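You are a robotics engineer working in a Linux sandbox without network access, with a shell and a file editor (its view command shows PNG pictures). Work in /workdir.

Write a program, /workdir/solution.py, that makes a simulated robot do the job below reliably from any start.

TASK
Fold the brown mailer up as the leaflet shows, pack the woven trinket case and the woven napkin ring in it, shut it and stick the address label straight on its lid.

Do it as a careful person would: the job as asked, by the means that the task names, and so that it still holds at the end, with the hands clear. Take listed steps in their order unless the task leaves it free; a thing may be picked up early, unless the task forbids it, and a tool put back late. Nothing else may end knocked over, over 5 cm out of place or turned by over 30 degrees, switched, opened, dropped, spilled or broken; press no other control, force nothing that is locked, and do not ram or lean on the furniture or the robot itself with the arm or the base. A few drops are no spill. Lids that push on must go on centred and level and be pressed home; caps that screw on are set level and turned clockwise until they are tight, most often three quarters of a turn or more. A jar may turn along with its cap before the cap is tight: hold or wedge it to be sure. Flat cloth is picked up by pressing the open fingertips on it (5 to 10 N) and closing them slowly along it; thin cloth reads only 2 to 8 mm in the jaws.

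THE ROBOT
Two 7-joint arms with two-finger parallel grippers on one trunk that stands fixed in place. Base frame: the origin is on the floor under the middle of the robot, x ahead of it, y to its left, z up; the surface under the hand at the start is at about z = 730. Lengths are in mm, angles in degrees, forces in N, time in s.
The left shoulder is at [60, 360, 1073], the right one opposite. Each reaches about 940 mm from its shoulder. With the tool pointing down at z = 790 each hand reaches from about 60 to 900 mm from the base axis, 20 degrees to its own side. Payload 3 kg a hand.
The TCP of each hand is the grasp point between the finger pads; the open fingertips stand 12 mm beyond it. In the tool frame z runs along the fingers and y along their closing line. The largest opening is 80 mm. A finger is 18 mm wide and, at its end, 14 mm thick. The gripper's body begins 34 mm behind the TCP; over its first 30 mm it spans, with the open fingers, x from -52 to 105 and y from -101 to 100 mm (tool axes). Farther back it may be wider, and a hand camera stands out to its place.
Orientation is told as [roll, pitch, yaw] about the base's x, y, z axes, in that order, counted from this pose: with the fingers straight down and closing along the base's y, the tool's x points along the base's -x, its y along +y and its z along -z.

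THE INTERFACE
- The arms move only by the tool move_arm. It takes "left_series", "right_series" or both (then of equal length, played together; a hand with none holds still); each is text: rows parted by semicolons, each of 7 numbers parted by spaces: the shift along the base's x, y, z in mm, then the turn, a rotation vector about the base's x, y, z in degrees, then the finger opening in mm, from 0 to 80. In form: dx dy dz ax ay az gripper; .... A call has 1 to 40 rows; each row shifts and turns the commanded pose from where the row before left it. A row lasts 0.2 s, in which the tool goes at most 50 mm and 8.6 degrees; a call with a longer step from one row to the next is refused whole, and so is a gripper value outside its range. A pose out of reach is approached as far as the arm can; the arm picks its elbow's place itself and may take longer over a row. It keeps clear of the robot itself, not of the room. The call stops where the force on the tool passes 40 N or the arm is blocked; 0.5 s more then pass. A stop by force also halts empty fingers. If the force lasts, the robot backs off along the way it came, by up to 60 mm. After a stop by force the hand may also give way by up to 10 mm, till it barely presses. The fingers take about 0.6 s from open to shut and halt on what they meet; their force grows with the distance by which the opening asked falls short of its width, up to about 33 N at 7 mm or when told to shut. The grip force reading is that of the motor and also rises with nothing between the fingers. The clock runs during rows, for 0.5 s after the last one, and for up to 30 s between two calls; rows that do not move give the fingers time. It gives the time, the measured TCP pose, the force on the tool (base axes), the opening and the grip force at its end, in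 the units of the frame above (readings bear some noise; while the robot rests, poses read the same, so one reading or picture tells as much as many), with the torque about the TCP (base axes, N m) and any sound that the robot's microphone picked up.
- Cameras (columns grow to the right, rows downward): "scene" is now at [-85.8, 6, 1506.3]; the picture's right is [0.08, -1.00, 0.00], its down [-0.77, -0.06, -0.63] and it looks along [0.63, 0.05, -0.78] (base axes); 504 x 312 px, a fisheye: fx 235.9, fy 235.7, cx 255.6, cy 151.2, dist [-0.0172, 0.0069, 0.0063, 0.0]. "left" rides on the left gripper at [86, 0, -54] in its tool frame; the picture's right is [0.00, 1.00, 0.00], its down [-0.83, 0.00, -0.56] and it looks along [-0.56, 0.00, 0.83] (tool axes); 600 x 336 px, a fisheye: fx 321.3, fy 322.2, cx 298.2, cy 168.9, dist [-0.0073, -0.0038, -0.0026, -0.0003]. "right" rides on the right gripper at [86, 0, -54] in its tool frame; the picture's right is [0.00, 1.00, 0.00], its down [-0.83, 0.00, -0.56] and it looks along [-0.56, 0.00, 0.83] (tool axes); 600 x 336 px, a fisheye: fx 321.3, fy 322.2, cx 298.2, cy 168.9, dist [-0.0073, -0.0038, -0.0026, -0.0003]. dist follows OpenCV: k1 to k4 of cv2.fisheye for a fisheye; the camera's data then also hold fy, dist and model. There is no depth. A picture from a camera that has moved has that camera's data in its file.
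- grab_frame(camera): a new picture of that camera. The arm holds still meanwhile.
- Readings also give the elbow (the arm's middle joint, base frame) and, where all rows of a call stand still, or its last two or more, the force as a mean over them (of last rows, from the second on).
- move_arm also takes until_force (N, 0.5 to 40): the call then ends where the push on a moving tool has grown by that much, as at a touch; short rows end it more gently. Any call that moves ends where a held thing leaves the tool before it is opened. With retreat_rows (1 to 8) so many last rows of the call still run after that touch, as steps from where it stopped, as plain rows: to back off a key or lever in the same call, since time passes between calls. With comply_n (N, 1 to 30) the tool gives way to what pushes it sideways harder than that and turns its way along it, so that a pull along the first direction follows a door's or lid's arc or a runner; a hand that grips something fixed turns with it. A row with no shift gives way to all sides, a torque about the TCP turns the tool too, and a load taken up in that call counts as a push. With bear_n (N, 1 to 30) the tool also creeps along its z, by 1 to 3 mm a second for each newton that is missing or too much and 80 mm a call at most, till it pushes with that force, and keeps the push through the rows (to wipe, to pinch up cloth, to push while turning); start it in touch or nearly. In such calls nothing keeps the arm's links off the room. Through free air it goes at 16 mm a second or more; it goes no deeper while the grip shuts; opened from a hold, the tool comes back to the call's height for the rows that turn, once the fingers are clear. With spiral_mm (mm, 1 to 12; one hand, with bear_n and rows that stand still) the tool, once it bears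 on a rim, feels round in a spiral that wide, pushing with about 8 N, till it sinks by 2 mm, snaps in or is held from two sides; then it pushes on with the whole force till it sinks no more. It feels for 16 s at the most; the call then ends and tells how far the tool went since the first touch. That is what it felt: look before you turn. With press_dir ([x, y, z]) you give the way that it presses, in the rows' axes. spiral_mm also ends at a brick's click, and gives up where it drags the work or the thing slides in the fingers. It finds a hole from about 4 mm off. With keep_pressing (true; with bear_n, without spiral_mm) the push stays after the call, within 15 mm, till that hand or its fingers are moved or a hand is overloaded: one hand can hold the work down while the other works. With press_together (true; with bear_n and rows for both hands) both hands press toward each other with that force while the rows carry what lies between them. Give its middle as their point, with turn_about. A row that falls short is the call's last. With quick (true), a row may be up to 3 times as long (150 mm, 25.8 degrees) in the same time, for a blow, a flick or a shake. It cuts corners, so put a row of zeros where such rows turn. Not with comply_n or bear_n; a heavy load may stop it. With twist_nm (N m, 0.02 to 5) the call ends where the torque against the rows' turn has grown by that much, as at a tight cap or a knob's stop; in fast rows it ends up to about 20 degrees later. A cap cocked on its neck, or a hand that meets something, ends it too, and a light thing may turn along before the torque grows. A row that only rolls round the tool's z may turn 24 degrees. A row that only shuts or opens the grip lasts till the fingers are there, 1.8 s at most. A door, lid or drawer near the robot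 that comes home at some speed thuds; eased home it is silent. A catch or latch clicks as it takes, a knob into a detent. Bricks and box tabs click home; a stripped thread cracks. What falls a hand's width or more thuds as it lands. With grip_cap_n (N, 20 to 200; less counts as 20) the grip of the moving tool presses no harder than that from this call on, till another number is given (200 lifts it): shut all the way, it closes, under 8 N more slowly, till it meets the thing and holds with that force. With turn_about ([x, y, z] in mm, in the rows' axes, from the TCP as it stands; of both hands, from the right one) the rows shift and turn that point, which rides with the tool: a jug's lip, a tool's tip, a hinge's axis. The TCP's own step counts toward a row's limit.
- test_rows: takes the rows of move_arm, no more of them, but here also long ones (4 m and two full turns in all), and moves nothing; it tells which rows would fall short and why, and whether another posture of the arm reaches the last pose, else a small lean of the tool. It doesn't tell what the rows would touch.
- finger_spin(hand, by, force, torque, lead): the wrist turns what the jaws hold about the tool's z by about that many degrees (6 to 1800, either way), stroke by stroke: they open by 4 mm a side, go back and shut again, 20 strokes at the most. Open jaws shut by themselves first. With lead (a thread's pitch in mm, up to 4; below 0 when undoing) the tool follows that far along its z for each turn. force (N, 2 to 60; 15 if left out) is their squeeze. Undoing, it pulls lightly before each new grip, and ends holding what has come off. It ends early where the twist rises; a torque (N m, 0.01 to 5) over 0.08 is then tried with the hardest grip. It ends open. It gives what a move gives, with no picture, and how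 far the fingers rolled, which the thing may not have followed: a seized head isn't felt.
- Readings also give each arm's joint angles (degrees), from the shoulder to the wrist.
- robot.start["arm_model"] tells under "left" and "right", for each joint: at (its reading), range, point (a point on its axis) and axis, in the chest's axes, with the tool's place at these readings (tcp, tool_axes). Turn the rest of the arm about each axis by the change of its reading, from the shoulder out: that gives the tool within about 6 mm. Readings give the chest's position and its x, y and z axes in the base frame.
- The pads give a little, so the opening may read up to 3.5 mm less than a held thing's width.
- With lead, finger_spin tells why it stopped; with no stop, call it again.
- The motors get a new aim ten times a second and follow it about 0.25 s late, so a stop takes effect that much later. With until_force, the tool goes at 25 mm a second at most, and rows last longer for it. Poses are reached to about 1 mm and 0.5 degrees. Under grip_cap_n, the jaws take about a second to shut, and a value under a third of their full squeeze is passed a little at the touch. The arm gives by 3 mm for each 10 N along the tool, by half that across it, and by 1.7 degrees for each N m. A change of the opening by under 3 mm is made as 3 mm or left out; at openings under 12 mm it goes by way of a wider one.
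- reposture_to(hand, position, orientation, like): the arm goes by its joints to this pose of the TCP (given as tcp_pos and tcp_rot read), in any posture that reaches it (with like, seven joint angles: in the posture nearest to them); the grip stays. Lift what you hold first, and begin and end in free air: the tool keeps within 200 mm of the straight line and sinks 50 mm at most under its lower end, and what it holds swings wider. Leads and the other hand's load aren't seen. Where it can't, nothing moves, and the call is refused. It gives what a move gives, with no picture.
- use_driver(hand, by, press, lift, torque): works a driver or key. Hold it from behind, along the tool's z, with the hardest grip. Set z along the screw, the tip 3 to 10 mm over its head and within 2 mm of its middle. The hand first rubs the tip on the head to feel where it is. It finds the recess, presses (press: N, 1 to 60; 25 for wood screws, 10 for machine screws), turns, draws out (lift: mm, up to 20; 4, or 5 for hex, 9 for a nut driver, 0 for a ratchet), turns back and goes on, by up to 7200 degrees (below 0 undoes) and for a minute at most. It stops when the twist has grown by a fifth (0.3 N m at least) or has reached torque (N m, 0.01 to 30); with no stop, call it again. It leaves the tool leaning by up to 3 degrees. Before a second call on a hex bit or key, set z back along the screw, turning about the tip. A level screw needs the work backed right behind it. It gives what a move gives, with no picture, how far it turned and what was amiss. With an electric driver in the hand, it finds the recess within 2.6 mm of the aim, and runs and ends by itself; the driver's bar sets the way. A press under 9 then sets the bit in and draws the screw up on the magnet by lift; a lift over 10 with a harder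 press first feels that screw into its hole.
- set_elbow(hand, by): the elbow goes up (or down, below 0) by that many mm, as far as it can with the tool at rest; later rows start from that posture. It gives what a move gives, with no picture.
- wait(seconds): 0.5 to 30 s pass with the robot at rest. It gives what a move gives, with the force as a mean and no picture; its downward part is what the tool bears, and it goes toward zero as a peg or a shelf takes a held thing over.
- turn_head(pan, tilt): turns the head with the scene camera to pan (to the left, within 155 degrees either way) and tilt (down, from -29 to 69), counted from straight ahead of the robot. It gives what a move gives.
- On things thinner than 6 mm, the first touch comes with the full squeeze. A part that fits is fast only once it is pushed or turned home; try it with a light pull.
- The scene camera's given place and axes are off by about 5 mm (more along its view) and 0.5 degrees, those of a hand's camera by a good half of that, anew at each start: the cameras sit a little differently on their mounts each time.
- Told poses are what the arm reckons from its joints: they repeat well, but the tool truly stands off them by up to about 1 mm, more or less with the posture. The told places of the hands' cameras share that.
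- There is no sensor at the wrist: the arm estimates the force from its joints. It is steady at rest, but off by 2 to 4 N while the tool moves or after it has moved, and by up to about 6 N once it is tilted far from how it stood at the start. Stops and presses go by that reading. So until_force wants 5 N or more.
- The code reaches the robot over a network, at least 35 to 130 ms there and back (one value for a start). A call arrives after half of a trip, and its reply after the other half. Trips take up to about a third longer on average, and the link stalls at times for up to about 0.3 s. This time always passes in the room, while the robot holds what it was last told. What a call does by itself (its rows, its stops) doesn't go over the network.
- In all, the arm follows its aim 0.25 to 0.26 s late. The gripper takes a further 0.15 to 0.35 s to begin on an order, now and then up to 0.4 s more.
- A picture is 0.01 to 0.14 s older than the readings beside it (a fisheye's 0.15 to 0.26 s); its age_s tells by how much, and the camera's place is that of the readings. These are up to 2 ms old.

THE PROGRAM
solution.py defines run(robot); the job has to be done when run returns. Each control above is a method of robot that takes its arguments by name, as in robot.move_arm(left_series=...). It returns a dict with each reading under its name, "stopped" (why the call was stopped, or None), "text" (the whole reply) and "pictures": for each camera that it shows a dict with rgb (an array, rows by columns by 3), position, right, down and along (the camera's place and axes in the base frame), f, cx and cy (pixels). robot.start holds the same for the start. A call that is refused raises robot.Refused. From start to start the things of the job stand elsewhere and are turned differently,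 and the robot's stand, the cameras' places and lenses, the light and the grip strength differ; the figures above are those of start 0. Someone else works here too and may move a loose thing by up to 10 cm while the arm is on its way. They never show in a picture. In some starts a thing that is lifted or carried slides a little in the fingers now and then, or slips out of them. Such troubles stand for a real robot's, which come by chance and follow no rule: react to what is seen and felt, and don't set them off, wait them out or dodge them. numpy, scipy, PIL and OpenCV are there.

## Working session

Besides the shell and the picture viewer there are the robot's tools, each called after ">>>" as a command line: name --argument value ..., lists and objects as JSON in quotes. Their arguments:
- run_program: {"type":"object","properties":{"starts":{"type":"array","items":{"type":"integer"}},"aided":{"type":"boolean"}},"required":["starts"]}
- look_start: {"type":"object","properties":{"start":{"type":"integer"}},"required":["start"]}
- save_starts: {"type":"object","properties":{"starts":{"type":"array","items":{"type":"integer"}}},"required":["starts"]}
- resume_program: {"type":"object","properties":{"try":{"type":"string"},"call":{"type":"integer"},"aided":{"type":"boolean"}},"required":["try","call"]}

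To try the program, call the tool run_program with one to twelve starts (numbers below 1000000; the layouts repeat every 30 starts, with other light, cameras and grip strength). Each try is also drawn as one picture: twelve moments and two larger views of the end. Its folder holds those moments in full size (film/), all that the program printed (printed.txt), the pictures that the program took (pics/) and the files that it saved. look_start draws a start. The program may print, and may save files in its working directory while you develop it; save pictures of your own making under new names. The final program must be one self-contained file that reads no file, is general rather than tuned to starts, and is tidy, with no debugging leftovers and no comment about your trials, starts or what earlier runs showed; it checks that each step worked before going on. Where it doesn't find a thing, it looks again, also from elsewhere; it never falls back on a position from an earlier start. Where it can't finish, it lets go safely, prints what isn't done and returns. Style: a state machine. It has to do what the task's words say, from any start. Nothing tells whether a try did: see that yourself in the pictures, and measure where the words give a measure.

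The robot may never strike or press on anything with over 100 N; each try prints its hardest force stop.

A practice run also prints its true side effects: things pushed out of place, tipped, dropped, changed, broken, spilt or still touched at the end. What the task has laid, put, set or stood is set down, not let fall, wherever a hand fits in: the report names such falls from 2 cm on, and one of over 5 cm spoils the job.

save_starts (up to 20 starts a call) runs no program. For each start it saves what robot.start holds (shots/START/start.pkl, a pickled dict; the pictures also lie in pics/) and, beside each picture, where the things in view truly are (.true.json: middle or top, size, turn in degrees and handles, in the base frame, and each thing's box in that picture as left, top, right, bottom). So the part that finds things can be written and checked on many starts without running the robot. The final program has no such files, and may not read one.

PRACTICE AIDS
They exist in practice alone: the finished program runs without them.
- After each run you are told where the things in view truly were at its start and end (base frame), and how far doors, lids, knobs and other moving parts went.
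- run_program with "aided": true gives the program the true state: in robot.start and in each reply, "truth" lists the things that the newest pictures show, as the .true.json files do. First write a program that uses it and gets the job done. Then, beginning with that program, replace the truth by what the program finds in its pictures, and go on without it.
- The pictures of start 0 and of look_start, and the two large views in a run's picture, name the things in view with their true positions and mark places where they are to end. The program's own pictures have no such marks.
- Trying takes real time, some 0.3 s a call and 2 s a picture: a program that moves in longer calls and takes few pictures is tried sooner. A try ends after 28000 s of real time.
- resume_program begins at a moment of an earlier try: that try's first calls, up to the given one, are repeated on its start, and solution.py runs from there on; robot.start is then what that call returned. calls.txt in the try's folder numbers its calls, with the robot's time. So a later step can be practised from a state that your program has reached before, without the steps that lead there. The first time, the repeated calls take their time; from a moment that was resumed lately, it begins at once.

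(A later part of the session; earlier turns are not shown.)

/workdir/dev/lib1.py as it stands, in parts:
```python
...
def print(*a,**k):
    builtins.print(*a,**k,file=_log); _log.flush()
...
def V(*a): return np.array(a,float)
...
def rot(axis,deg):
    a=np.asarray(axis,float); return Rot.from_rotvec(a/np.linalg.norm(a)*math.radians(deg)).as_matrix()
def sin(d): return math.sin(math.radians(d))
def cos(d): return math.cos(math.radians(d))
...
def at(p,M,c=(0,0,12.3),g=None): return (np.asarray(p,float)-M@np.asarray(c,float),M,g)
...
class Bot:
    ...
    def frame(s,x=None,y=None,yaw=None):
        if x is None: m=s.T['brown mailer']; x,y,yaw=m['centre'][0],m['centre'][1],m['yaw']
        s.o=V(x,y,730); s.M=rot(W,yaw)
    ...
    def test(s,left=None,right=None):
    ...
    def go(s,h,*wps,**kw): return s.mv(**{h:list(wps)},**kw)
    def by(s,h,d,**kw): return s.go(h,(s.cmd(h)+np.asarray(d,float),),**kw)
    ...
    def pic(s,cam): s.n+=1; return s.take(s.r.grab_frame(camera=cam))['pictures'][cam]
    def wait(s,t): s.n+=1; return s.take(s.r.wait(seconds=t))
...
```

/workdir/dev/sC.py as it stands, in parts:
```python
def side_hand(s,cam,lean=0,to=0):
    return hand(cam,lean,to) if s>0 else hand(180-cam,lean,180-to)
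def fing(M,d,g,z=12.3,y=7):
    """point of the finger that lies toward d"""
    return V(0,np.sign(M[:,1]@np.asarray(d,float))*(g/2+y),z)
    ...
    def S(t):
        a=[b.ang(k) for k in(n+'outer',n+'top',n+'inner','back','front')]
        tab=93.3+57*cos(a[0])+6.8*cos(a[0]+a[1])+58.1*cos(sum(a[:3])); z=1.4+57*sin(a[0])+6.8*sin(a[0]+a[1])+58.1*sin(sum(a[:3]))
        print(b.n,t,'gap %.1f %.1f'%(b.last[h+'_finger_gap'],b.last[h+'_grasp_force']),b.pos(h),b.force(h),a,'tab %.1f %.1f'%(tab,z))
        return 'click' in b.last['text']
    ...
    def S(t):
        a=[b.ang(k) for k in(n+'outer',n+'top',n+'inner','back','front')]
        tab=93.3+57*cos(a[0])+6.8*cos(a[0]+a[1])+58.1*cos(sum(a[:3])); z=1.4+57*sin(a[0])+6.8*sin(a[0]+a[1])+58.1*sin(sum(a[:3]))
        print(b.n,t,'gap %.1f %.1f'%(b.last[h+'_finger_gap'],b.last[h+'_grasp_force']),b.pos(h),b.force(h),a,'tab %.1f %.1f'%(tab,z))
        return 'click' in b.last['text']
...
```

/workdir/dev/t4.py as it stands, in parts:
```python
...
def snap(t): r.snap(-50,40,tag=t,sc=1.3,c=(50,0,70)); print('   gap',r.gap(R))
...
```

```bash
cd /workdir/dev; cat sB.py; echo ------------; cat sC.py; echo -----------; cat sD.py; echo ----------; cat e40.py
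```

```text
HB=V(0,51.5,1.4)
def dirn(phi): return V(0,-cos(phi),sin(phi))
def stageB(b,work,u=-68,snap=lambda *a:0):
    G=lambda lean:hand(180,lean,180); Mr=lambda rho,lean=10:rot(U,rho)@G(lean)
    MH=hand(72,26,50); ph=V(40,101,2.8)
    b.mv([at((u,-120,120),Mr(18,-8),g=80)],[at(ph+V(100,0,150),hand(0),g=0),at(ph+V(0,0,60),MH,low(MH))])
    def push(phi,r):
        lean=np.interp(phi,[20,75],[-8,8]); return at(HB+V(u,0,0)+dirn(phi)*r,Mr(18,lean),V(0,-40,12.3)+G(lean).T@W*14)
    b.mv([push(0,170)],[at(ph+V(0,0,8),MH,low(MH))],step=25)
    b.go(R,at(ph-V(0,0,3),MH,low(MH)),until_force=6); b.bear(R,18); b.S('held'); b.J(); snap('held')
    b.go(L,push(0,153),until_force=5,step=3); b.S('touch')
    b.go(L,*[push(p,158) for p in(0,2,4,6,9,12,16,20,25,30)],*[push(p,159) for p in range(35,76,5)]); b.S('70'); snap('70')
    grip=lambda phi,rho,r=130:at(HB+V(u,0,0)+dirn(phi)*103+dirn(90-rho)*(r-103),Mr(rho))
    b.go(L,grip(90,0),step=10,ang=5); b.S('90'); b.J(); snap('90')
    b.go(L,(None,None,0)); b.S('pinch'); print(b.last['left_finger_gap']); snap('pinch')
    b.off(R,(0,15,20)); b.go(R,at((100,170,60),MH),at((280,100,170),hand(30,10,20)))
    b.go(L,*[grip(p,90-p,129) for p in(95,100,105,110,115,120,125,130,135,139,143)]); b.S('140'); snap('140')
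    b.wait(6); b.S('hold')
    b.go(L,*[grip(p,90-p,130) for p in range(140,94,-5)],grip(90,0,132),grip(82,8,133)); b.S('82')
    b.frame(*work)
    b.go(L,grip(82,8,133),step=20); b.S('moved'); b.J()
    b.go(L,grip(77,13,130),*[grip(p,p/5.5,128.5) for p in range(70,-1,-5)]); b.S('flat'); b.J(); snap('flat')
------------
def side_hand(s,cam,lean=0,to=0):
    return hand(cam,lean,to) if s>0 else hand(180-cam,lean,180-to)
def fing(M,d,g,z=12.3,y=7):
    """point of the finger that lies toward d"""
    return V(0,np.sign(M[:,1]@np.asarray(d,float))*(g/2+y),z)
def frontear(b,h,s,snap,top=120):
    m=V(s,1,1); M=side_hand(s,0,20,0); c=fing(M,Vv,80)
    P=lambda a,r=32,w=26:at(m*V(90+r*cos(a),-51.5+r*sin(a),w),M,c)
    b.go(h,at(m*V(150,-85,110),M,c,80),at(m*V(124,-82,26),M,c)); snap('fe0')
    b.go(h,*[P(a) for a in range(-40,41,20)],*[P(a) for a in np.linspace(60,top,4)],P(127),P(134),step=10); b.S('fe132')
    b.wait(5)
    b.go(h,*[P(a) for a in(100,80,60)],at(m*V(135,-25,30),M,c),step=15); b.S('out'); snap('out')
def backear(b,h,s,snap,back=77,g=36):
    m=V(s,1,1); y=np.sign(side_hand(s,0)[1,1])
    def P(a,rad=33,w=27):
        M=side_hand(s,np.interp(a,[0,50,100],[0,-28,-45]),36,np.interp(a,[25,100],[0,-20]))
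        return at(m*(V(90,51.5+w/math.tan(math.radians(back)),w)+V(cos(a),-sin(a),0)*rad),M,V(0,y*(g/2+7),12.3),g)
    p=P(-30,42); d=m*V(45,0,10)
    b.go(h,(p[0]+d,p[1],g)); snap('be')
    b.go(h,p,P(-15,36),*[P(e) for e in range(0,101,15)],P(100),step=10); b.S('be100'); snap('be100')
    M=side_hand(s,-80,12,-50); Q=lambda u,v,w=27:at(m*V(u,v,w),M,g=0)
    b.go(h,P(70),P(40),(P(40)[0]+m*V(45,0,10),),Q(165,20,32)); b.S('turn'); snap('turn')
    b.go(h,Q(140,20),Q(105,18),step=12); b.S('q0'); snap('q0')
    for q in((88,22),(80,28),(75,34),(73,39)):
        b.go(h,Q(*q),step=6); b.S('q'); snap('q')
    b.wait(5); b.S('held')
    b.go(h,Q(85,24),Q(105,18),Q(150,18),step=20); b.S('out'); snap('out')
def takeover(b,h,s,snap,v0,u=70):
    o=L if h==R else R; M=side_hand(s,0,10,0); P=lambda u,w,g=None:(V(s*u,v0,w),M,g)
    b.go(h,P(130,120,40),P(u+10,95)); b.go(h,P(u,39),step=20); b.go(h,(None,None,0)); b.by(h,(0,0,-2.5)); b.S('pinch %.1f'%b.last[h+'_finger_gap'])
    b.go(o,(None,None,40)); b.by(o,(-s*12,0,70)); b.S('free')
def palmhold(b,h,s,snap,v0,u=83):
    o=L if h==R else R; M=rot(U,-4)@side_hand(s,0,4,0)
    P=lambda v,w,g=None,u=u:(V(s*u,v0+v,w),M,g)
    b.go(h,P(0,120,46,150),P(16,100),P(16,40)); b.S('above'); snap('above')
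    b.go(h,P(16,29),P(8,28.5),P(0,27.5),step=3); b.S('drag')
    b.go(h,P(0,37,41),P(13,37),P(13,28),step=4); b.S('press')
    b.go(h,P(7,26.7),P(0,24.5),step=3); b.S('drag')
    b.go(h,(None,None,0)); b.S('pinch %.1f'%b.last[h+'_finger_gap']); snap('pinch')
    b.go(o,(None,None,40)); b.by(o,(-s*12,0,70)); b.S('free')
def sidewall(b,h,s,snap,v0=-10):
    m=V(s,1,1)
    M=side_hand(s,-90); f=lambda g:fing(M,-s*U,g,y=0)
    b.go(h,at(m*V(235,v0,110),M,f(50),50),at(m*V(230,v0,50),M,f(50)),at(m*V(205,v0,50),M,f(50))); b.S('turned'); snap('turned')
    P=lambda u,w,g=50:at(m*V(u,v0,w),M,f(g),g)
    b.go(h,P(180,55),P(160,70),P(138,86),P(115,95),step=10); b.S('vert'); snap('vert')
    b.go(h,P(95,98),P(75,92),step=8); b.S('r1'); snap('r1')
    b.go(h,P(60,80,70),P(52,64,70),step=8); b.S('r2'); snap('r2')
    b.go(h,P(49,50,70),P(50,35,66),step=5); b.S('r3'); snap('r3')
    b.go(h,P(56,26,56),P(66,22,38),step=5); b.S('r4'); snap('r4')
    b.go(h,P(76,20,22),step=5); b.S('r5'); snap('r5')

def liftflap(b,h,s,snap):
    o=L if h==R else R; m=V(s,1,1); M=side_hand(s,0,25,0); c=V(-9,0,12.3)
    p,N=b.cmd(o),b.ori(o); piv=m*V(-93.3,0,0); v1=-15
    tilt=lambda a:(piv+rot(Vv,-s*a)@(p-piv),rot(Vv,-s*a)@N)
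    b.go(h,at(m*V(250,v1,90),M,c,0))
    b.mv(**{o:[tilt(a) for a in(1.5,3,4.5,6,7.5,9)],h:[at(m*V(230,v1,12),M,c)]},step=15); b.S('lift'); snap('lift')
    b.go(h,at(m*V(203,v1,12),M,c),step=8); b.S('under')
    b.go(o,*[tilt(a) for a in(7.5,6,4.5,3,1.5,0)]); b.S('down'); snap('down')
    b.go(h,*[at(m*V(93.3+r*cos(a),v1,1.4+r*sin(a)),M,c) for a,r in((10,104),(20,100),(35,97),(50,95),(65,95),(78,95),(86,95))],step=10); b.S('up'); snap('up')
    b.go(h,at(m*V(170,v1,105),M,c),at(m*V(220,v1,120),M,c))
HF=V(0,-51.5,1.4)
def hold(s,u=70,w=37,roll=4,lean=10,g=None):
    return (HF+rot(U,roll)@V(s*u,0,w-1.4),rot(U,roll)@side_hand(s,0,lean,0),g)
def takeover(b,h,s,snap,u=70):
    o=L if h==R else R
    b.go(h,hold(s,130,120,g=40),hold(s,u+10,95)); b.go(h,hold(s,u,39),step=20); b.go(h,(None,None,0)); b.by(h,(0,0,-2.5)); b.S('pinch %.1f'%b.last[h+'_finger_gap'])
    b.go(o,(None,None,40)); b.by(o,(-s*12,0,70)); b.S('free')
def pushback(b,h,s,snap):
    def P(phi,r,g=None,u=50):
        T=rot(U,(phi-90)*0.6); return at(HB+V(s*u,r*cos(phi),r*sin(phi)),T@side_hand(s,0),g=g)
    b.go(h,P(80,200,70,190),P(72,235,70,150),P(70,235)); b.go(h,P(70,174),step=25); b.S('astride'); snap('astride')
    b.go(h,*[P(a,174) for a in(80,90,98,104)]); b.S('pushed'); snap('pushed')
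    b.go(h,P(85,174),P(82,235),P(82,235,u=150)); b.S('left')
def clickside(b,h,s,snap):
    M=side_hand(s,-90)
    def P(w,g,u=89.9,v=-10): return at((s*u,v,w),M,g=g)
    n='R' if s>0 else 'L'
    def S(t):
        a=[b.ang(k) for k in(n+'outer',n+'top',n+'inner','back','front')]
        tab=93.3+57*cos(a[0])+6.8*cos(a[0]+a[1])+58.1*cos(sum(a[:3])); z=1.4+57*sin(a[0])+6.8*sin(a[0]+a[1])+58.1*sin(sum(a[:3]))
        print(b.n,t,'gap %.1f %.1f'%(b.last[h+'_finger_gap'],b.last[h+'_grasp_force']),b.pos(h),b.force(h),a,'tab %.1f %.1f'%(tab,z))
        return 'click' in b.last['text']
    b.go(h,*[P(19,0)]*4); S('shut')
    for k in range(4):
        b.go(h,*[P(w,0) for w in(15,11,8,6,6)])
        if S('press'): break
        b.go(h,*[P(6,13)]*6)
        if S('ease'): break
    b.go(h,*[P(6,13)]*4); S('more')
    b.go(h,*[P(19,30)]*4); S('open')
    b.by(h,(0,0,70)); b.S('up')
def clickside(b,h,s,snap,gaps=(9.5,10,9),pre=False):
    M=side_hand(s,-90)
    def P(w,g,u=89.9,v=-10): return at((s*u,v,w),M,g=g)
    n='R' if s>0 else 'L'
    def S(t):
        a=[b.ang(k) for k in(n+'outer',n+'top',n+'inner','back','front')]
        tab=93.3+57*cos(a[0])+6.8*cos(a[0]+a[1])+58.1*cos(sum(a[:3])); z=1.4+57*sin(a[0])+6.8*sin(a[0]+a[1])+58.1*sin(sum(a[:3]))
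        print(b.n,t,'gap %.1f %.1f'%(b.last[h+'_finger_gap'],b.last[h+'_grasp_force']),b.pos(h),b.force(h),a,'tab %.1f %.1f'%(tab,z))
        return 'click' in b.last['text']
    if pre:
        b.go(h,*[P(19,32,86)]*3,P(16,32,86)); S('open')
        b.go(h,*[(None,)]*15,bear_n=28); S('prefold')
        b.go(h,P(20,32,86),P(20,22,87),P(20,22,87)); S('22')
    done=False
    for g in gaps:
        b.go(h,*[P(19,g)]*5,P(16,g)); S('g%.1f'%g)
        for k in range(3):
            b.go(h,*[(None,)]*8,bear_n=28)
            done=S('press')
            if done: break
        if done: break
        b.go(h,P(20,g),P(20,18),P(20,18),P(20,18))
    b.go(h,*[(None,)]*5,bear_n=25); S('more')
    b.go(h,P(19,g),*[P(19,30)]*3); S('open')
    b.by(h,(0,0,70)); b.S('up')
    if not done: raise Abort()
-----------
def wing(b,h,s,snap,vh=54.5,lam=65,g=40,back=True):
    m=V(s,1,1); M=side_hand(s,0,lam,0); c=fing(M,-Vv,g)
    P=lambda a,r=34:at(m*V(82+r*cos(a),vh-r*sin(a),np.interp(a,[30,100],[106,118])),M,c,g)
    p=P(-28,38)
    wps=[(p[0]+m*V(70,0,60),side_hand(s,0,30,0),g),(p[0]+m*V(50,0,10),M,g),p]
    print(b.test(**{h:wps+[P(a) for a in(0,50,115)]}))
    b.go(h,*wps); b.S('behind'); b.J(); snap('behind')
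    b.go(h,*[P(a) for a in(-15,0,15,30,45)],step=10); b.S('45'); snap('45')
    b.go(h,*[P(a) for a in(60,75,90,105,118)],step=10); b.S('118'); snap('118')
    Q=lambda g,u=58:at(m*V(u,vh-2.5,118),M,g=g)
    b.go(h,*[Q(0)]*5); b.S('pinch %.1f'%b.last[h+'_finger_gap']); snap('pinch')
    b.wait(4)
    b.go(h,*[Q(40)]*3,Q(40,75),Q(40,110),(Q(40,150)[0]+V(0,0,30),),step=15); b.S('out'); snap('out')
    if back: b.go(h,at(m*V(190,0,170),side_hand(s,0,15,0)))
def tuck(b,h,s,snap,vh=57,zh=157.8,u=0,top=60):
    M0=side_hand(s,0); H=V(u,vh,zh); y=np.sign(M0[1,1])
    def G(t,r=24,dz=-2,g=None): 
        T=rot(U,t); return at(H+T@V(0,0,r)+V(0,0,dz),T@M0,g=g)
    print(b.test(**{h:[G(0,80,g=50),G(0),G(30),G(top)]}))
    b.go(h,(G(0,80)[0]+V(s*100,0,0),M0,50),G(0,80)); b.go(h,G(0,dz=0),step=20); b.go(h,(None,None,0)); b.S('pinch %.1f'%b.last[h+'_finger_gap'])
    b.go(h,*[G(t) for t in np.arange(0,top+1,6)]); b.S('turned'); b.J(); snap('turned')
    def E(t,tilt,g,r=26,dz=-2):
        T=rot(U,t); return at(H+T@V(0,1.4,r)+V(0,0,dz),rot(U,tilt)@M0,V(0,y*g/2,12.3),g)
    b.go(h,*[E(top,top,g) for g in(15,30,45,60)],*[E(top,top,60)]*2); b.S('opened'); snap('opened')
    b.go(h,*[E(top+(top-a)*0.3,a,60) for a in np.arange(top,-1,-6)]); b.S('upright'); snap('upright')
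    F=lambda t,r=32,c=7:at(H+rot(U,t)@V(0,1.4,r),M0,V(0,y*(30+c),12.3),60)
    b.go(h,F(90,28,0),F(100,30,3),F(110,31,6),F(120,32,7),F(130,33,9),F(140,33,11),step=6); b.S('140'); snap('140')
    b.wait(4)
    b.go(h,F(110),F(90),F(60,45),F(60,60)); b.S('back'); snap('back')
    Q=lambda v,z,g:at((u,v,z),M0,g=g)
    b.go(h,Q(vh-13,185,40),Q(vh-13,185,40),Q(vh-13,165,40),Q(vh-13,150,40),Q(vh-12,135,40),step=10); b.S('claw'); snap('claw')
    b.go(h,Q(vh-8,128,28),Q(vh-5,124,18),*[Q(vh-2.5,121,0)]*4); b.S('pinch %.1f'%b.last[h+'_finger_gap']); snap('pinch')
    b.wait(4)
    b.go(h,*[Q(vh-15,124,40)]*2,Q(vh-17,150,44),Q(vh-17,185,44),step=15); b.S('out')
def tuckturn(b,h,s,snap,vh=57,zh=157.8,top=78,lam=65):
    M0=side_hand(s,0,lam,0); H=V(0,vh,zh)
    def G(t,u=48,r=28,g=None):
        T=rot(U,t); return at(H+T@V(s*u,0,r),T@M0,g=g)
    wps=[G(0,150,35,44),G(0,100,45),G(0)]
    print(b.test(**{h:wps+[G(30),G(top)]}))
    b.go(h,*wps); b.go(h,(None,None,0)); b.S('pinch %.1f'%b.last[h+'_finger_gap'])
    b.go(h,*[G(t) for t in np.linspace(0,top,14)]); b.S('turned'); b.J(); snap('turned')
    b.wait(3)
    b.go(h,*[G(t) for t in np.linspace(top,48,5)]); b.go(h,*[G(48,g=24)]*3,G(48,100,50),step=20); b.S('off')
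    b.go(h,at((s*170,vh-20,235),side_hand(s,0,10,0),g=44))
def tuckclaw(b,h,s,snap,vh=56,u=25):
    o=L if h==R else R
    M0=side_hand(s,0); Q=lambda d,z,g:at((s*u,vh-d+g/2,z),M0,g=g)
    b.go(h,Q(29,225,44),Q(29,200,44)); b.go(h,Q(29,188,44),Q(35,175,44),Q(38,160,44),Q(37,146,44),step=8); b.S('claw'); snap('claw')
    b.go(o,*[hold(-s,40,38,g=30)]*2); T=lambda v,w,r,g=None,u=40:(hold(-s,u,w)[0]+V(0,v,0),rot(U,r)@hold(-s)[1],g)
    b.go(o,T(-15,40,0,60),T(-32,44,4,80),T(-36,60,10),T(-45,120,10,u=70),T(-40,160,0,u=230),step=20); b.S('free'); snap('free')
    b.go(h,Q(33,136,38),Q(25,128,29),Q(15,123,19),*[Q(3,121,0)]*4,step=6); b.S('pinch %.1f'%b.last[h+'_finger_gap']); snap('pinch')
    b.wait(4)
def shutlid(b,h,s,snap,u=0,g=61,hv=53.3):
    M0=side_hand(s,0)
    E=lambda v,z,g=g:at((s*u,v-g/2,z),M0,g=g)
    def palm(a,d=3.5):
        z=58.4+99.7*sin(a)+1.6-46.3; r=(z-58.4-1.4*cos(a))/sin(a)
        return E(hv-r*cos(a)+1.4*sin(a),z-d)
    tip=lambda a,d=2,g=g,r=40:E(hv-r*cos(a)+1.4*sin(a),58.4+r*sin(a)+1.4*cos(a)-d,g)
    u0=b.cmd(h)[0]*s
    b.go(h,*[at((s*u0,v,124),M0,g=gg) for v,gg in((50,20),(45,35),(40,50),(35,61),(32,61))],E(62,124),step=8); b.S('open'); snap('open')
    b.go(h,E(60,116),E(58,110),step=3); b.S('palm')
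    b.go(h,*[palm(a) for a in(90,85,80,75,70)],step=5); b.S('70'); snap('70')
    b.go(h,*[palm(a) for a in(65,60,55,50)],step=5); b.S('50'); snap('50')
    b.go(h,*[tip(a) for a in(45,40,35,32)],step=3); b.S('32'); snap('32')
    b.go(h,*[tip(a) for a in(28,24,20,16,12)],step=3); b.S('12'); snap('12')
    b.go(h,*[tip(12,2,x) for x in(65,70,75,80,80,80)]); b.S('wide')
    b.go(h,*[tip(a,3,80) for a in(9,6,3,0)],tip(0,5,80),step=3); b.S('0'); snap('0')
    b.wait(3); b.S('0')
    b.by(h,(0,0,12),step=3); b.S('eased')
    b.by(h,(0,0,70),step=10); b.S('up')
----------
def main(b):
    b.frame(491.5,-37,-89); no=lambda t:0
    b.g[L]=0
    takeover(b,R,1,no,u=40)
    b.by(R,(0,0,-1.5))
    b.by(L,(-100,0,30))
    wing(b,L,-1,no,back=False)
    tuckturn(b,L,-1,no)
    tuckclaw(b,L,-1,no)
    shutlid(b,L,-1,no)
    b.pic('scene'); b.S('end')
```

>>> resume_program --try "044_start0" --call 115 --aided true

```text
start 0: the program ran to its end; ended at 289 s after 25 calls; force stops 1, the hardest at 44 N; side effects: order box front is still touched; order box flap is still touched; order box right dust is still touched; picture: runs/046_start0/film.png
truly, at the start (base frame, mm): brown mailer middle [410.0, -30.0, 731.0], turned -84.0 degrees; woven trinket case middle [421.0, 275.0, 741.0], turned -167.0 degrees; brown mailer inside top [414.0, -30.0, 733.0], turned -84.0 degrees; woven napkin ring middle [534.0, 216.0, 740.0], turned 26.0 degrees; address label middle [689.0, -242.0, 805.0], turned -92.0 degrees; label feeder middle [732.0, -243.0, 767.0], turned -92.0 degrees; brown mailer right lid wing middle [578.0, -116.0, 731.0], turned to 0.0 degrees (shut 90.0, open 0.0); brown mailer right back ear middle [499.0, -134.0, 731.0], turned to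 0.0 degrees (shut 90.0, open 0.0); brown mailer right inner wall middle [429.0, -214.0, 731.0], turned to -0.0 degrees (shut 90.0, open 0.0); brown mailer right wall top middle [425.0, -183.0, 731.0], turned to -0.0 degrees (shut 90.0, open 0.0); brown mailer right outer wall middle [422.0, -152.0, 731.0], turned to -0.0 degrees (shut 90.0, open 0.0); brown mailer lid middle [567.0, -14.0, 731.0], turned to -0.0 degrees (shut 90.0, open 0.0); brown mailer tuck flap middle [642.0, -6.0, 731.0], turned to -0.0 degrees (shut 90.0, open 0.0); brown mailer back wall middle [489.0, -22.0, 731.0], turned to -0.0 degrees (shut 90.0, open 0.0); brown mailer right front ear middle [343.0, -150.0, 731.0], turned to -0.0 degrees (shut 90.0, open 0.0); brown mailer left lid wing middle [557.0, 88.0, 731.0], turned to 0.0 degrees (shut 90.0, open 0.0)
truly, at the end (base frame, mm): brown mailer middle [489.0, -36.0, 732.0], turned -89.0 degrees; woven trinket case middle [421.0, 275.0, 741.0], turned -167.0 degrees; brown mailer inside top [493.0, -36.0, 733.0], turned -89.0 degrees; brown mailer tuck flap middle [534.0, -35.0, 897.0], turned to 75.4 degrees (shut 90.0, open 0.0); brown mailer front wall middle [436.0, -37.0, 760.0], turned to 87.7 degrees (shut 90.0, open 0.0); brown mailer right front ear middle [461.0, -127.0, 760.0], turned to 89.4 degrees (shut 90.0, open 0.0); brown mailer right inner wall middle [491.0, -123.0, 761.0], turned to 88.4 degrees (shut 90.0, open 0.0); brown mailer right outer wall middle [491.0, -130.0, 760.0], turned to 89.5 degrees (shut 90.0, open 0.0); brown mailer right wall top middle [491.0, -126.0, 788.0], turned to 90.9 degrees (shut 90.0, open 0.0); brown mailer lid middle [550.0, -35.0, 838.0], turned to -5.1 degrees (shut 90.0, open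 0.0); brown mailer left lid wing middle [528.0, 43.0, 841.0], turned to 101.1 degrees (shut 90.0, open 0.0); brown mailer back wall middle [542.0, -35.0, 760.0], turned to 87.3 degrees (shut 90.0, open 0.0); brown mailer right lid wing middle [545.0, -97.0, 839.0], turned to 161.4 degrees (shut 90.0, open 0.0); brown mailer left front ear middle [457.0, 53.0, 759.0], turned to 89.4 degrees (shut 90.0, open 0.0); brown mailer left inner wall middle [487.0, 50.0, 761.0], turned to 92.1 degrees (shut 90.0, open 0.0); brown mailer left wall top middle [487.0, 54.0, 789.0], turned to 87.2 degrees (shut 90.0, open 0.0)
truly, parts that move: brown mailer right lid wing turns from 90 (shut) to 0 (open) degrees: 0 at the start, 0 to 161.4 on the way, 161.4 at the end; brown mailer right back ear turns from 90 (shut) to 0 (open) degrees: 0 at the start, 0 to 0 on the way, 0 at the end; brown mailer right inner wall turns from 90 (shut) to 0 (open) degrees: -0 at the start, -0 to 88.4 on the way, 88.4 at the end; brown mailer right wall top turns from 90 (shut) to 0 (open) degrees: -0 at the start, -0 to 91.9 on the way, 90.9 at the end; brown mailer right outer wall turns from 90 (shut) to 0 (open) degrees: -0 at the start, -0 to 89.5 on the way, 89.5 at the end; brown mailer lid turns from 90 (shut) to 0 (open) degrees: -0 at the start, -5.2 to 4.4 on the way, -5.1 at the end; brown mailer tuck flap turns from 90 (shut) to 0 (open) degrees: -0 at the start, -0 to 75.6 on the way, 75.4 at the end; brown mailer back wall turns from 90 (shut) to 0 (open) degrees: -0 at the start, -0 to 90.4 on the way, 87.3 at the end
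```

```bash
cd /workdir; ./dev/L 220
```

```text
18:33:29
== 046_start0
4 t248 pinch 2.5 l[-69.9 -53.5  28.8] F[0 0 6] r[ 40.2 -54.1  38.2] F[1 1 5] | 491 -38 733 -89 2  back=89 front=88 lid=-2.3
6 t251 free l[-82.1 -53.1  97.4] F[ 0  2 -2] r[ 39.8 -54.6  38.3] F[ 2 -2  7] | 490 -37 733 -89 2  back=89 front=88 lid=-2.3
ok
9 t256 behind l[-126.8   99.4  110.1] F[-3  0 -1] r[ 39.  -54.8  38.1] F[ 1 -4 15] | 490 -36 733 -89 2  back=89 front=88 lid=-2.3
   J [ -52   74   67  126    6   17 -105] [ 18  26  15 145  -5   1 -56] elb [ 311  562 1126] [ 254 -274 1321]
10 t257 45 l[-118.2   58.2  111.6] F[-5  4 -4] r[ 39.2 -55.7  38.4] F[ 4 -5 11] | 489 -36 734 -88 3  back=89 front=88 Lwing=47
11 t259 118 l[-77.5  51.1 121.8] F[-4  0 -1] r[ 39.5 -54.2  38.2] F[ 0 -2 11] | 491 -37 733 -90 2  back=88 front=88 Lwing=128 lid=-5.1
12 t260 pinch 5.4 l[-70.   51.4 122.2] F[-6 -1 -1] r[ 39.8 -54.5  38.2] F[ 1 -1  9] | 491 -37 733 -89 2  back=88 front=88 Lwing=172
14 t268 out l[-161.7   51.8  152.1] F[ 0  1 -3] r[ 38.9 -55.2  38. ] F[0 0 6] | 490 -36 733 -89 1  back=88 front=88 Lwing=101 lid=-3.6
ok
16 t272 pinch 2.9 l[-59.3  56.8 189.1] F[-1 -1 -1] r[ 38.8 -55.1  38. ] F[-1  0  6] | 490 -36 733 -89 2  back=88 front=88 Lwing=101 lid=-4.1 tuck=3.8
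17 t275 turned l[-59.1  27.2 173.8] F[ 0 10 30] r[ 38.4 -55.5  37.7] F[ 0 -1  6] | 490 -35 735 -89 4  back=87 front=89 Lwing=101 lid=-3.7 tuck=74
   J [ -48   92   62  142  -38  -33 -149] [ 18  26  16 145  -5   2 -56] elb [ 324  546 1021] [ 255 -275 1321]
20 t282 off l[-110.5   15.2  193.5] F[-2  1 -2] r[ 38.9 -55.2  37.5] F[ 2 -1  8] | 489 -36 732 -89 1  back=88 front=88 Lwing=101 tuck=40
   !! ['stopped in row 8 (left hand): the force on the tool passed its limit at 44 N (the readings are from after the stop); the commanded pose is now the measured one'] [-90.8 -34.5 123.9 112.6  37.6  53.1 -75.7]
23 t288 ABORT l[-24.5  45.8 188.9] F[-1  1  4] r[ 39.3 -55.   37.2] F[-2 -2  2] | 489 -36 731 -89 0  back=87 front=88 Lwing=101 lid=-5.2 tuck=76
aborted
```

View /workdir/runs/046_start0/film.png

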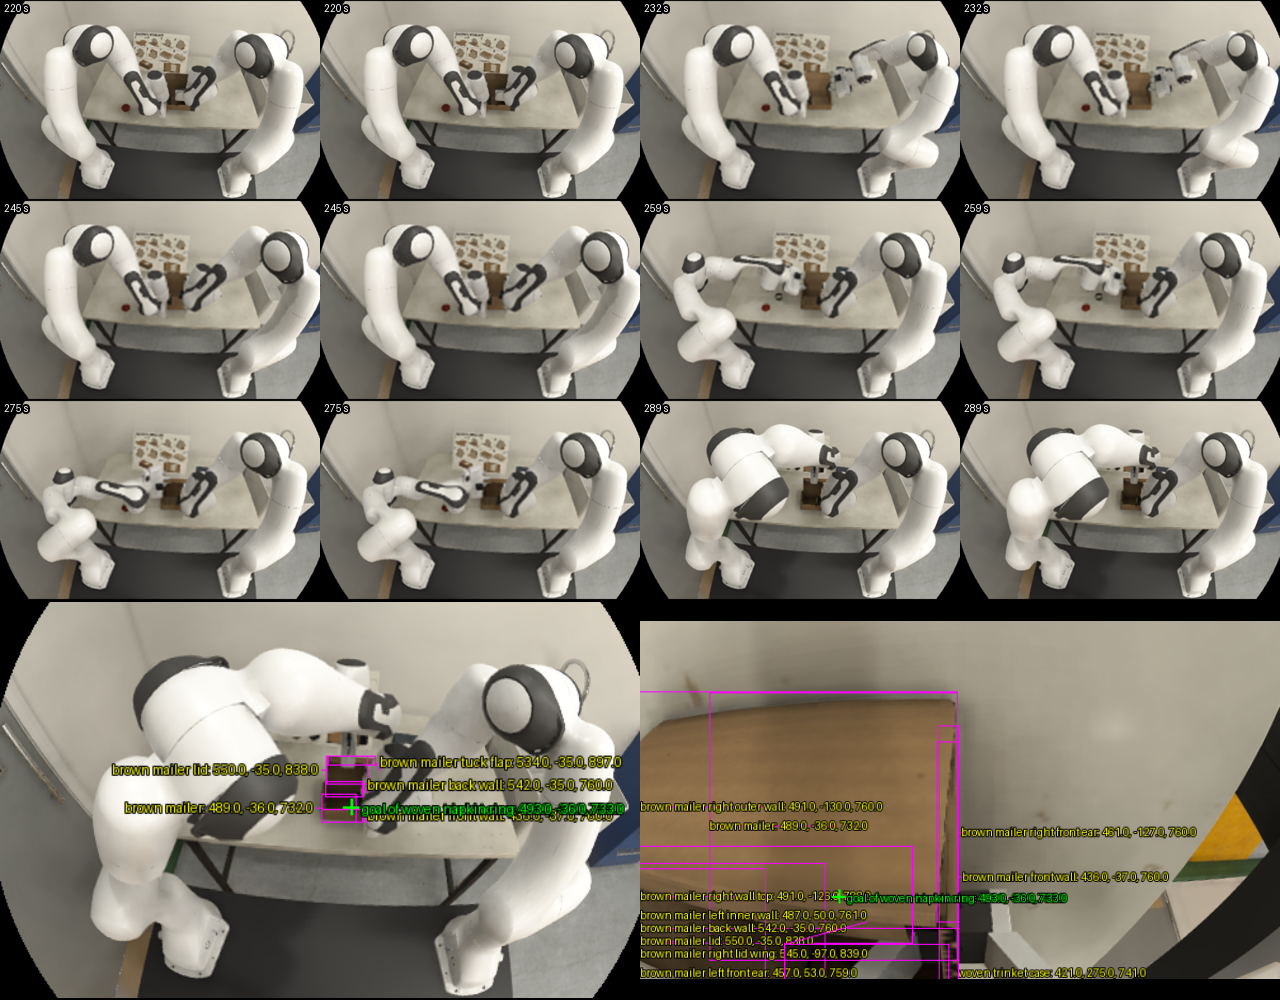

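```bash
cd /workdir; ls runs/046_start0 runs/046_start0/film; cat runs/046_start0/calls.txt | tail -30 | cut -c1-150
```

```text
runs/046_start0:
calls.txt
film
film.png
log.txt
printed.txt
solution.py

runs/046_start0/film:
00_220s.png
01_220s.png
02_232s.png
03_232s.png
04_245s.png
05_245s.png
06_259s.png
07_259s.png
08_275s.png
09_275s.png
10_289s.png
11_289s.png
111 232.0 s move_arm
112 233.5 s move_arm
113 238.1 s wait
114 241.6 s move_arm
115 243.6 s move_arm
116 245.2 s move_arm
117 246.3 s move_arm
118 247.7 s move_arm
119 248.5 s move_arm
120 250.0 s move_arm
121 251.0 s move_arm
122 251.8 s move_arm
123 253.0 s move_arm
124 253.1 s test_rows
125 255.8 s move_arm
126 257.4 s move_arm
127 259.0 s move_arm
128 260.5 s move_arm
129 265.1 s wait
130 268.5 s move_arm
131 268.5 s test_rows
132 270.3 s move_arm
133 271.6 s move_arm
134 275.0 s move_arm
135 278.6 s wait
136 280.1 s move_arm
137 282.3 s move_arm
138 284.8 s move_arm
139 286.5 s move_arm
140 288.5 s move_arm
```

```bash
cd /workdir/dev; cat >> sD.py <<'EOF'
def wingin(b,h,s,snap,vh=54.5,lam=58,g=40,zp=95):
    m=V(s,1,1); M=side_hand(s,0,lam,0); c=fing(M,-Vv,g)
    P=lambda a,r=34:at(m*V(82+r*cos(a),vh-r*sin(a),np.interp(a,[30,100],[106,zp+5])),M,c,g)
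    p=P(-28,38)
    wps=[(p[0]+m*V(70,0,60),side_hand(s,0,30,0),g),(p[0]+m*V(50,0,10),M,g),p]
    b.go(h,*wps); b.S('behind'); snap('behind')
    b.go(h,*[P(a) for a in(-15,0,15,30,45,60,75,90,105,118)],step=10); b.S('118'); snap('118')
    Q=lambda g,u=58:at(m*V(u,vh-2.5,zp),M,g=g)
    b.go(h,*[Q(0)]*5); b.S('pinch %.1f'%b.last[h+'_finger_gap']); snap('pinch')
def wingout(b,h,s,snap,vh=54.5,lam=58,zp=95):
    m=V(s,1,1); M=side_hand(s,0,lam,0)
    Q=lambda g,u=58,dz=0:at(m*V(u,vh-2.5,zp+dz),M,g=g)
    b.go(h,*[Q(40)]*3,Q(40,75,4),Q(40,110,10),Q(40,150,40),step=15); b.S('out'); snap('out')
def tucksweep(b,h,s,snap,vh=53.5,zh=158,u=5,g=44):
    M0=side_hand(s,0); H=V(s*u,vh,zh); y=np.sign(M0[1,1])*-1
    T=lambda a,r,c:at(H+rot(U,a)@V(0,1.4,r),M0,V(0,y*(g/2+c),12.3),g)
    p=T(-25,44,14)
    wps=[(p[0]+V(s*120,0,40),M0,g),(p[0]+V(0,0,30),),p]
    print(b.test(**{h:wps+[T(90,42,14),T(145,38,0)]}))
    b.go(h,*wps); b.S('behind'); snap('behind')
    b.go(h,*[T(a,42,14) for a in(-10,0,10,20,30)],step=8); b.S('30'); snap('30')
    b.go(h,*[T(a,42,14) for a in(45,60,75,90)],step=8); b.S('90'); snap('90')
    b.go(h,T(105,30,0),T(120,33,0),T(135,36,0),T(145,37,0),step=8); b.S('145'); snap('145')
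    b.go(h,*[at((s*u,vh-2,126),M0,g=0)]*5); b.S('pinch %.1f'%b.last[h+'_finger_gap']); snap('pinch')
    b.wait(3)
def tuckout(b,h,s,snap,vh=53.5,u=5):
    M0=side_hand(s,0)
    b.go(h,*[at((s*u,vh+6-gg/2,126),M0,g=gg) for gg in(20,40,60,70,70)]); b.S('open')
    b.go(h,at((s*u,vh-29,200),M0),at((s*120,vh-29,230),M0),step=25); b.S('out')
EOF
cat > e41.py <<'EOF'
def main(b):
    b.frame(491.5,-37,-89); no=lambda t:0
    b.g[L]=0
    b.by(R,(90,0,40))
    wingin(b,R,1,no)
    b.by(R,(0,0,-2))
    b.go(L,(None,None,40)); b.by(L,(-12,0,70)); b.by(L,(-110,0,70)); b.S('free')
    tucksweep(b,L,-1,no)
    tuckout(b,L,-1,no)
    wingin(b,L,-1,no)
    b.wait(3)
    wingout(b,L,-1,no)
    b.pic('scene'); b.S('end')
EOF
cat lib1.py sB.py sC.py sD.py e41.py > ../solution.py; grep -n "M0\[1,1\]" sD.py | head; python3 -c "
exec(open('lib1.py').read()); exec(open('sC.py').read())
print(side_hand(-1,0), side_hand(1,0))"
```

```text
16:    M0=side_hand(s,0); H=V(u,vh,zh); y=np.sign(M0[1,1])
87:    M0=side_hand(s,0); H=V(s*u,vh,zh); y=np.sign(M0[1,1])*-1
[[-1.  0. -0.]
 [ 0.  1. -0.]
 [ 0. -0. -1.]] [[ 1.  0. -0.]
 [ 0. -1. -0.]
 [ 0.  0. -1.]]
```

>>> resume_program --try "042_start0" --call 105 --aided true

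```text
start 0: the program ran to its end; ended at 266 s after 23 calls; force stops 0; side effects: order box lid is still touched; order box right dust is still touched; picture: runs/047_start0/film.png
truly, at the start (base frame, mm): brown mailer middle [410.0, -30.0, 731.0], turned -84.0 degrees; woven trinket case middle [421.0, 275.0, 741.0], turned -167.0 degrees; brown mailer inside top [414.0, -30.0, 733.0], turned -84.0 degrees; woven napkin ring middle [534.0, 216.0, 740.0], turned 26.0 degrees; address label middle [689.0, -242.0, 805.0], turned -92.0 degrees; label feeder middle [732.0, -243.0, 767.0], turned -92.0 degrees; brown mailer right lid wing middle [578.0, -116.0, 731.0], turned to 0.0 degrees (shut 90.0, open 0.0); brown mailer right back ear middle [499.0, -134.0, 731.0], turned to 0.0 degrees (shut 90.0, open 0.0); brown mailer right inner wall middle [429.0, -214.0, 731.0], turned to -0.0 degrees (shut 90.0, open 0.0); brown mailer right wall top middle [425.0, -183.0, 731.0], turned to -0.0 degrees (shut 90.0, open 0.0); brown mailer right outer wall middle [422.0, -152.0, 731.0], turned to -0.0 degrees (shut 90.0, open 0.0); brown mailer lid middle [567.0, -14.0, 731.0], turned to -0.0 degrees (shut 90.0, open 0.0); brown mailer tuck flap middle [642.0, -6.0, 731.0], turned to -0.0 degrees (shut 90.0, open 0.0); brown mailer back wall middle [489.0, -22.0, 731.0], turned to -0.0 degrees (shut 90.0, open 0.0); brown mailer right front ear middle [343.0, -150.0, 731.0], turned to -0.0 degrees (shut 90.0, open 0.0); brown mailer left lid wing middle [557.0, 88.0, 731.0], turned to 0.0 degrees (shut 90.0, open 0.0)
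truly, at the end (base frame, mm): brown mailer middle [497.0, -33.0, 731.0], turned -92.0 degrees; woven trinket case middle [421.0, 275.0, 741.0], turned -167.0 degrees; brown mailer inside top [501.0, -33.0, 733.0], turned -92.0 degrees; woven napkin ring middle [520.0, 206.0, 740.0], turned 21.0 degrees; brown mailer right lid wing middle [543.0, -96.0, 839.0], turned to 172.0 degrees (shut 90.0, open 0.0); brown mailer right wall top middle [494.0, -123.0, 788.0], turned to 91.4 degrees (shut 90.0, open 0.0); brown mailer lid middle [548.0, -34.0, 838.0], turned to 0.2 degrees (shut 90.0, open 0.0); brown mailer right inner wall middle [494.0, -119.0, 761.0], turned to 87.8 degrees (shut 90.0, open 0.0); brown mailer left lid wing middle [530.0, 45.0, 839.0], turned to 99.9 degrees (shut 90.0, open 0.0); brown mailer right outer wall middle [494.0, -126.0, 760.0], turned to 89.5 degrees (shut 90.0, open 0.0); brown mailer tuck flap middle [523.0, -33.0, 888.0], turned to 90.7 degrees (shut 90.0, open 0.0); brown mailer back wall middle [549.0, -34.0, 760.0], turned to 90.2 degrees (shut 90.0, open 0.0); brown mailer right front ear middle [465.0, -122.0, 759.0], turned to 89.4 degrees (shut 90.0, open 0.0); brown mailer left wall top middle [500.0, 58.0, 789.0], turned to 87.7 degrees (shut 90.0, open 0.0); brown mailer left outer wall middle [500.0, 61.0, 760.0], turned to 89.5 degrees (shut 90.0, open 0.0); brown mailer front wall middle [446.0, -31.0, 760.0], turned to 89.4 degrees (shut 90.0, open 0.0)
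truly, parts that move: brown mailer right lid wing turns from 90 (shut) to 0 (open) degrees: 0 at the start, 0 to 172 on the way, 172 at the end; brown mailer right back ear turns from 90 (shut) to 0 (open) degrees: 0 at the start, 0 to 0 on the way, 0 at the end; brown mailer right inner wall turns from 90 (shut) to 0 (open) degrees: -0 at the start, -0 to 87.8 on the way, 87.8 at the end; brown mailer right wall top turns from 90 (shut) to 0 (open) degrees: -0 at the start, -0 to 91.9 on the way, 91.4 at the end; brown mailer right outer wall turns from 90 (shut) to 0 (open) degrees: -0 at the start, -0 to 89.5 on the way, 89.5 at the end; brown mailer lid turns from 90 (shut) to 0 (open) degrees: -0 at the start, -2.2 to 4.3 on the way, 0.2 at the end; brown mailer tuck flap turns from 90 (shut) to 0 (open) degrees: -0 at the start, -0 to 155.9 on the way, 90.7 at the end; brown mailer back wall turns from 90 (shut) to 0 (open) degrees: -0 at the start, -0 to 90.2 on the way, 90.2 at the end
```

```bash
cd /workdir; ./dev/L 220
```

```text
18:39:20
== 047_start0
2 t226 behind l[-70.1 -53.1  28.9] F[-1  2 -1] r[126.9 100.2 111.7] F[-1 -1  2] | 492 -37 733 -89 2  back=89 front=88
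3 t229 118 l[-70.9 -52.5  29.1] F[-1  1  1] r[ 77.4  52.2 105.9] F[ 1 -5  2] | 494 -36 734 -88 2  back=90 front=89 lid=-2.2
4 t230 pinch 5.4 l[-70.6 -52.9  28.9] F[-2  2  0] r[ 69.6  52.  100.8] F[ 1 -3  4] | 492 -36 732 -89 1  back=89 front=88
8 t235 free l[-192.2  -52.9  168.3] F[ 0  2 -2] r[68.5 52.8 99.7] F[ 1 -3  7] | 496 -33 732 -92 0  back=89 front=89
ok
9 t238 behind l[ -3.9 109.1 208.9] F[-1  3  1] r[68.7 53.1 99.7] F[-1 -3  6] | 496 -33 732 -92 0  back=89 front=89
10 t240 30 l[ -5.3  71.7 208.2] F[-1  8  3] r[68.6 51.  99.5] F[ 1 -8  6] | 495 -34 732 -91 1  back=89 front=89 lid=4.3 tuck=19
11 t242 90 l[ -5.8  48.  172.9] F[-3  4  4] r[68.7 52.2 99.2] F[ 0 -5  6] | 495 -34 733 -91 1  back=89 front=89 lid=4.1 tuck=85
12 t244 145 l[ -4.1  51.5 141.5] F[0 0 5] r[68.8 53.3 99.5] F[-1 -2  6] | 496 -33 732 -91 1  back=89 front=89 lid=2.7 tuck=138
13 t245 pinch 15.8 l[ -4.2  49.8 138.8] F[-2 -1  2] r[69.5 53.3 99.5] F[ 1 -1  4] | 497 -34 732 -92 1  back=90 front=89 lid=2.3 tuck=156
15 t250 open l[ -4.8  24.  137.5] F[-1  1 -1] r[69.3 52.8 99.5] F[ 0 -1  5] | 497 -33 732 -92 0  back=90 front=89 tuck=91
16 t252 out l[-119.1   23.9  241.5] F[ 0  2 -1] r[69.1 52.8 99.6] F[-1 -2  5] | 497 -33 732 -92 0  back=90 front=89 tuck=91
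17 t255 behind l[-128.1  100.1  112.6] F[-9  0 -1] r[71.1 53.6 99.2] F[ 4 -2  6] | 498 -35 732 -92 0  back=90 front=89 tuck=91
18 t258 118 l[-75.9  50.8 106.4] F[-4  0 -1] r[69.7 53.2 99.4] F[ 0 -2  6] | 498 -33 732 -92 0  back=90 Lwing=130 tuck=91
19 t259 pinch 6.1 l[-68.5  51.6 101.3] F[-5  2 -2] r[69.1 52.3 99.3] F[ 1 -3  7] | 493 -35 732 -89 0  back=90 Lwing=172 tuck=91
21 t266 out l[-159.6   52.1  141.7] F[ 0  0 -2] r[69.  52.8 99.3] F[-1 -2  6] | 497 -33 732 -92 0  back=90 front=89 Lwing=100 tuck=91
22 t266 end l[-159.6   52.1  141.7] F[ 0  0 -2] r[69.  52.8 99.3] F[-1 -2  6] | 497 -33 731 -92 0  back=90 Lwing=100 tuck=91
```

```bash
cd /workdir/dev; cat >> sD.py <<'EOF'
def shutlid(b,h,s,snap,u=0,g=61,hv=53.3):
    M0=side_hand(s,0)
    E=lambda v,z,g=g:at((s*u,v-g/2,z),M0,g=g)
    def palm(a,d=3.5):
        z=58.4+99.7*sin(a)+1.6-46.3; r=(z-58.4-1.4*cos(a))/sin(a)
        return E(hv-r*cos(a)+1.4*sin(a),z-d)
    tip=lambda a,d=2,g=g,r=40:E(hv-r*cos(a)+1.4*sin(a),58.4+r*sin(a)+1.4*cos(a)-d,g)
    def S(t): b.pic('scene'); b.S(t); print('   ',[l for l in b.extra if 'heard' in l])
    b.go(h,(E(70,200,78)[0]+V(s*100,0,0),M0,78),E(70,200,78)); b.go(h,E(70,124,78),E(62,124),step=20); S('open')
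    b.go(h,E(60,116),E(58,110),step=3); b.S('palm')
    b.go(h,*[palm(a) for a in(90,85,80,75,70)],step=5); b.S('70'); snap('70')
    b.go(h,*[palm(a) for a in(65,60,55,50)],step=5); b.S('50'); snap('50')
    b.go(h,*[tip(a) for a in(45,40,35,32)],step=3); b.S('32'); snap('32')
    b.go(h,*[tip(a) for a in(28,24,20,16,12)],step=3); b.S('12'); snap('12')
    b.go(h,*[tip(12,2,x) for x in(65,70,75,80,80,80)]); b.S('wide')
    b.go(h,*[tip(a,3,80) for a in(9,6,3,0)],tip(0,5,80),step=3); b.S('0'); snap('0')
    b.wait(3); b.S('0')
    b.by(h,(0,0,12),step=3); b.S('eased')
    b.by(h,(0,0,70),step=10); b.S('up')
EOF
cat > e42.py <<'EOF'
def main(b):
    b.frame(491.5,-37,-89); no=lambda t:0
    b.g[R]=0
    b.go(L,at((-170,20,200),side_hand(-1,0,10,0)))
    wingout(b,R,1,no)
    b.go(R,at((200,20,170),side_hand(1,0,15,0)))
    b.pic('scene'); b.frame(); b.S('both out')
    shutlid(b,L,-1,no)
    b.by(L,(-150,0,30))
    b.pic('scene'); b.S('end')
EOF
cat lib1.py sB.py sC.py sD.py e42.py > ../solution.py; tail -3 ../runs/047_start0/calls.txt
```

```text
126 262.7 s wait
127 266.2 s move_arm
128 266.3 s grab_frame
```

>>> resume_program --try "047_start0" --call 127 --aided true

```text
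start 0: the program ran to its end; ended at 282 s after 10 calls; force stops 1, the hardest at 43 N; side effects: order box flap is still touched; picture: runs/048_start0/film.png
truly, at the start (base frame, mm): brown mailer middle [410.0, -30.0, 731.0], turned -84.0 degrees; woven trinket case middle [421.0, 275.0, 741.0], turned -167.0 degrees; brown mailer inside top [414.0, -30.0, 733.0], turned -84.0 degrees; woven napkin ring middle [534.0, 216.0, 740.0], turned 26.0 degrees; address label middle [689.0, -242.0, 805.0], turned -92.0 degrees; label feeder middle [732.0, -243.0, 767.0], turned -92.0 degrees; brown mailer right lid wing middle [578.0, -116.0, 731.0], turned to 0.0 degrees (shut 90.0, open 0.0); brown mailer right back ear middle [499.0, -134.0, 731.0], turned to 0.0 degrees (shut 90.0, open 0.0); brown mailer right inner wall middle [429.0, -214.0, 731.0], turned to -0.0 degrees (shut 90.0, open 0.0); brown mailer right wall top middle [425.0, -183.0, 731.0], turned to -0.0 degrees (shut 90.0, open 0.0); brown mailer right outer wall middle [422.0, -152.0, 731.0], turned to -0.0 degrees (shut 90.0, open 0.0); brown mailer lid middle [567.0, -14.0, 731.0], turned to -0.0 degrees (shut 90.0, open 0.0); brown mailer tuck flap middle [642.0, -6.0, 731.0], turned to -0.0 degrees (shut 90.0, open 0.0); brown mailer back wall middle [489.0, -22.0, 731.0], turned to -0.0 degrees (shut 90.0, open 0.0); brown mailer right front ear middle [343.0, -150.0, 731.0], turned to -0.0 degrees (shut 90.0, open 0.0); brown mailer left lid wing middle [557.0, 88.0, 731.0], turned to 0.0 degrees (shut 90.0, open 0.0)
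truly, at the end (base frame, mm): brown mailer middle [484.0, -25.0, 732.0], turned -89.0 degrees; woven trinket case middle [421.0, 275.0, 741.0], turned -167.0 degrees; brown mailer inside top [488.0, -25.0, 733.0], turned -89.0 degrees; woven napkin ring middle [520.0, 206.0, 740.0], turned 21.0 degrees; address label middle [689.0, -242.0, 805.0], turned -92.0 degrees; brown mailer lid middle [529.0, -25.0, 838.0], turned to 6.0 degrees (shut 90.0, open 0.0); brown mailer tuck flap middle [499.0, -25.0, 883.0], turned to 93.7 degrees (shut 90.0, open 0.0); brown mailer right lid wing middle [510.0, -102.0, 836.0], turned to 103.4 degrees (shut 90.0, open 0.0); brown mailer left lid wing middle [507.0, 54.0, 836.0], turned to 99.8 degrees (shut 90.0, open 0.0); brown mailer back wall middle [535.0, -25.0, 760.0], turned to 91.2 degrees (shut 90.0, open 0.0); brown mailer right wall top middle [486.0, -116.0, 789.0], turned to 91.4 degrees (shut 90.0, open 0.0); brown mailer left wall top middle [483.0, 65.0, 789.0], turned to 87.7 degrees (shut 90.0, open 0.0); brown mailer front wall middle [432.0, -26.0, 761.0], turned to 89.5 degrees (shut 90.0, open 0.0); brown mailer right inner wall middle [486.0, -112.0, 761.0], turned to 87.9 degrees (shut 90.0, open 0.0); brown mailer left inner wall middle [483.0, 61.0, 762.0], turned to 91.6 degrees (shut 90.0, open 0.0); brown mailer right outer wall middle [486.0, -119.0, 761.0], turned to 89.5 degrees (shut 90.0, open 0.0)
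truly, parts that move: brown mailer right lid wing turns from 90 (shut) to 0 (open) degrees: 0 at the start, 0 to 103.4 on the way, 103.4 at the end; brown mailer right back ear turns from 90 (shut) to 0 (open) degrees: 0 at the start, 0 to 0 on the way, 0 at the end; brown mailer right inner wall turns from 90 (shut) to 0 (open) degrees: -0 at the start, -0 to 87.9 on the way, 87.9 at the end; brown mailer right wall top turns from 90 (shut) to 0 (open) degrees: -0 at the start, -0 to 91.9 on the way, 91.4 at the end; brown mailer right outer wall turns from 90 (shut) to 0 (open) degrees: -0 at the start, -0 to 89.5 on the way, 89.5 at the end; brown mailer lid turns from 90 (shut) to 0 (open) degrees: -0 at the start, -2.2 to 10.3 on the way, 6 at the end; brown mailer tuck flap turns from 90 (shut) to 0 (open) degrees: -0 at the start, -0 to 155.9 on the way, 93.7 at the end; brown mailer back wall turns from 90 (shut) to 0 (open) degrees: -0 at the start, -0 to 91.4 on the way, 91.2 at the end
```

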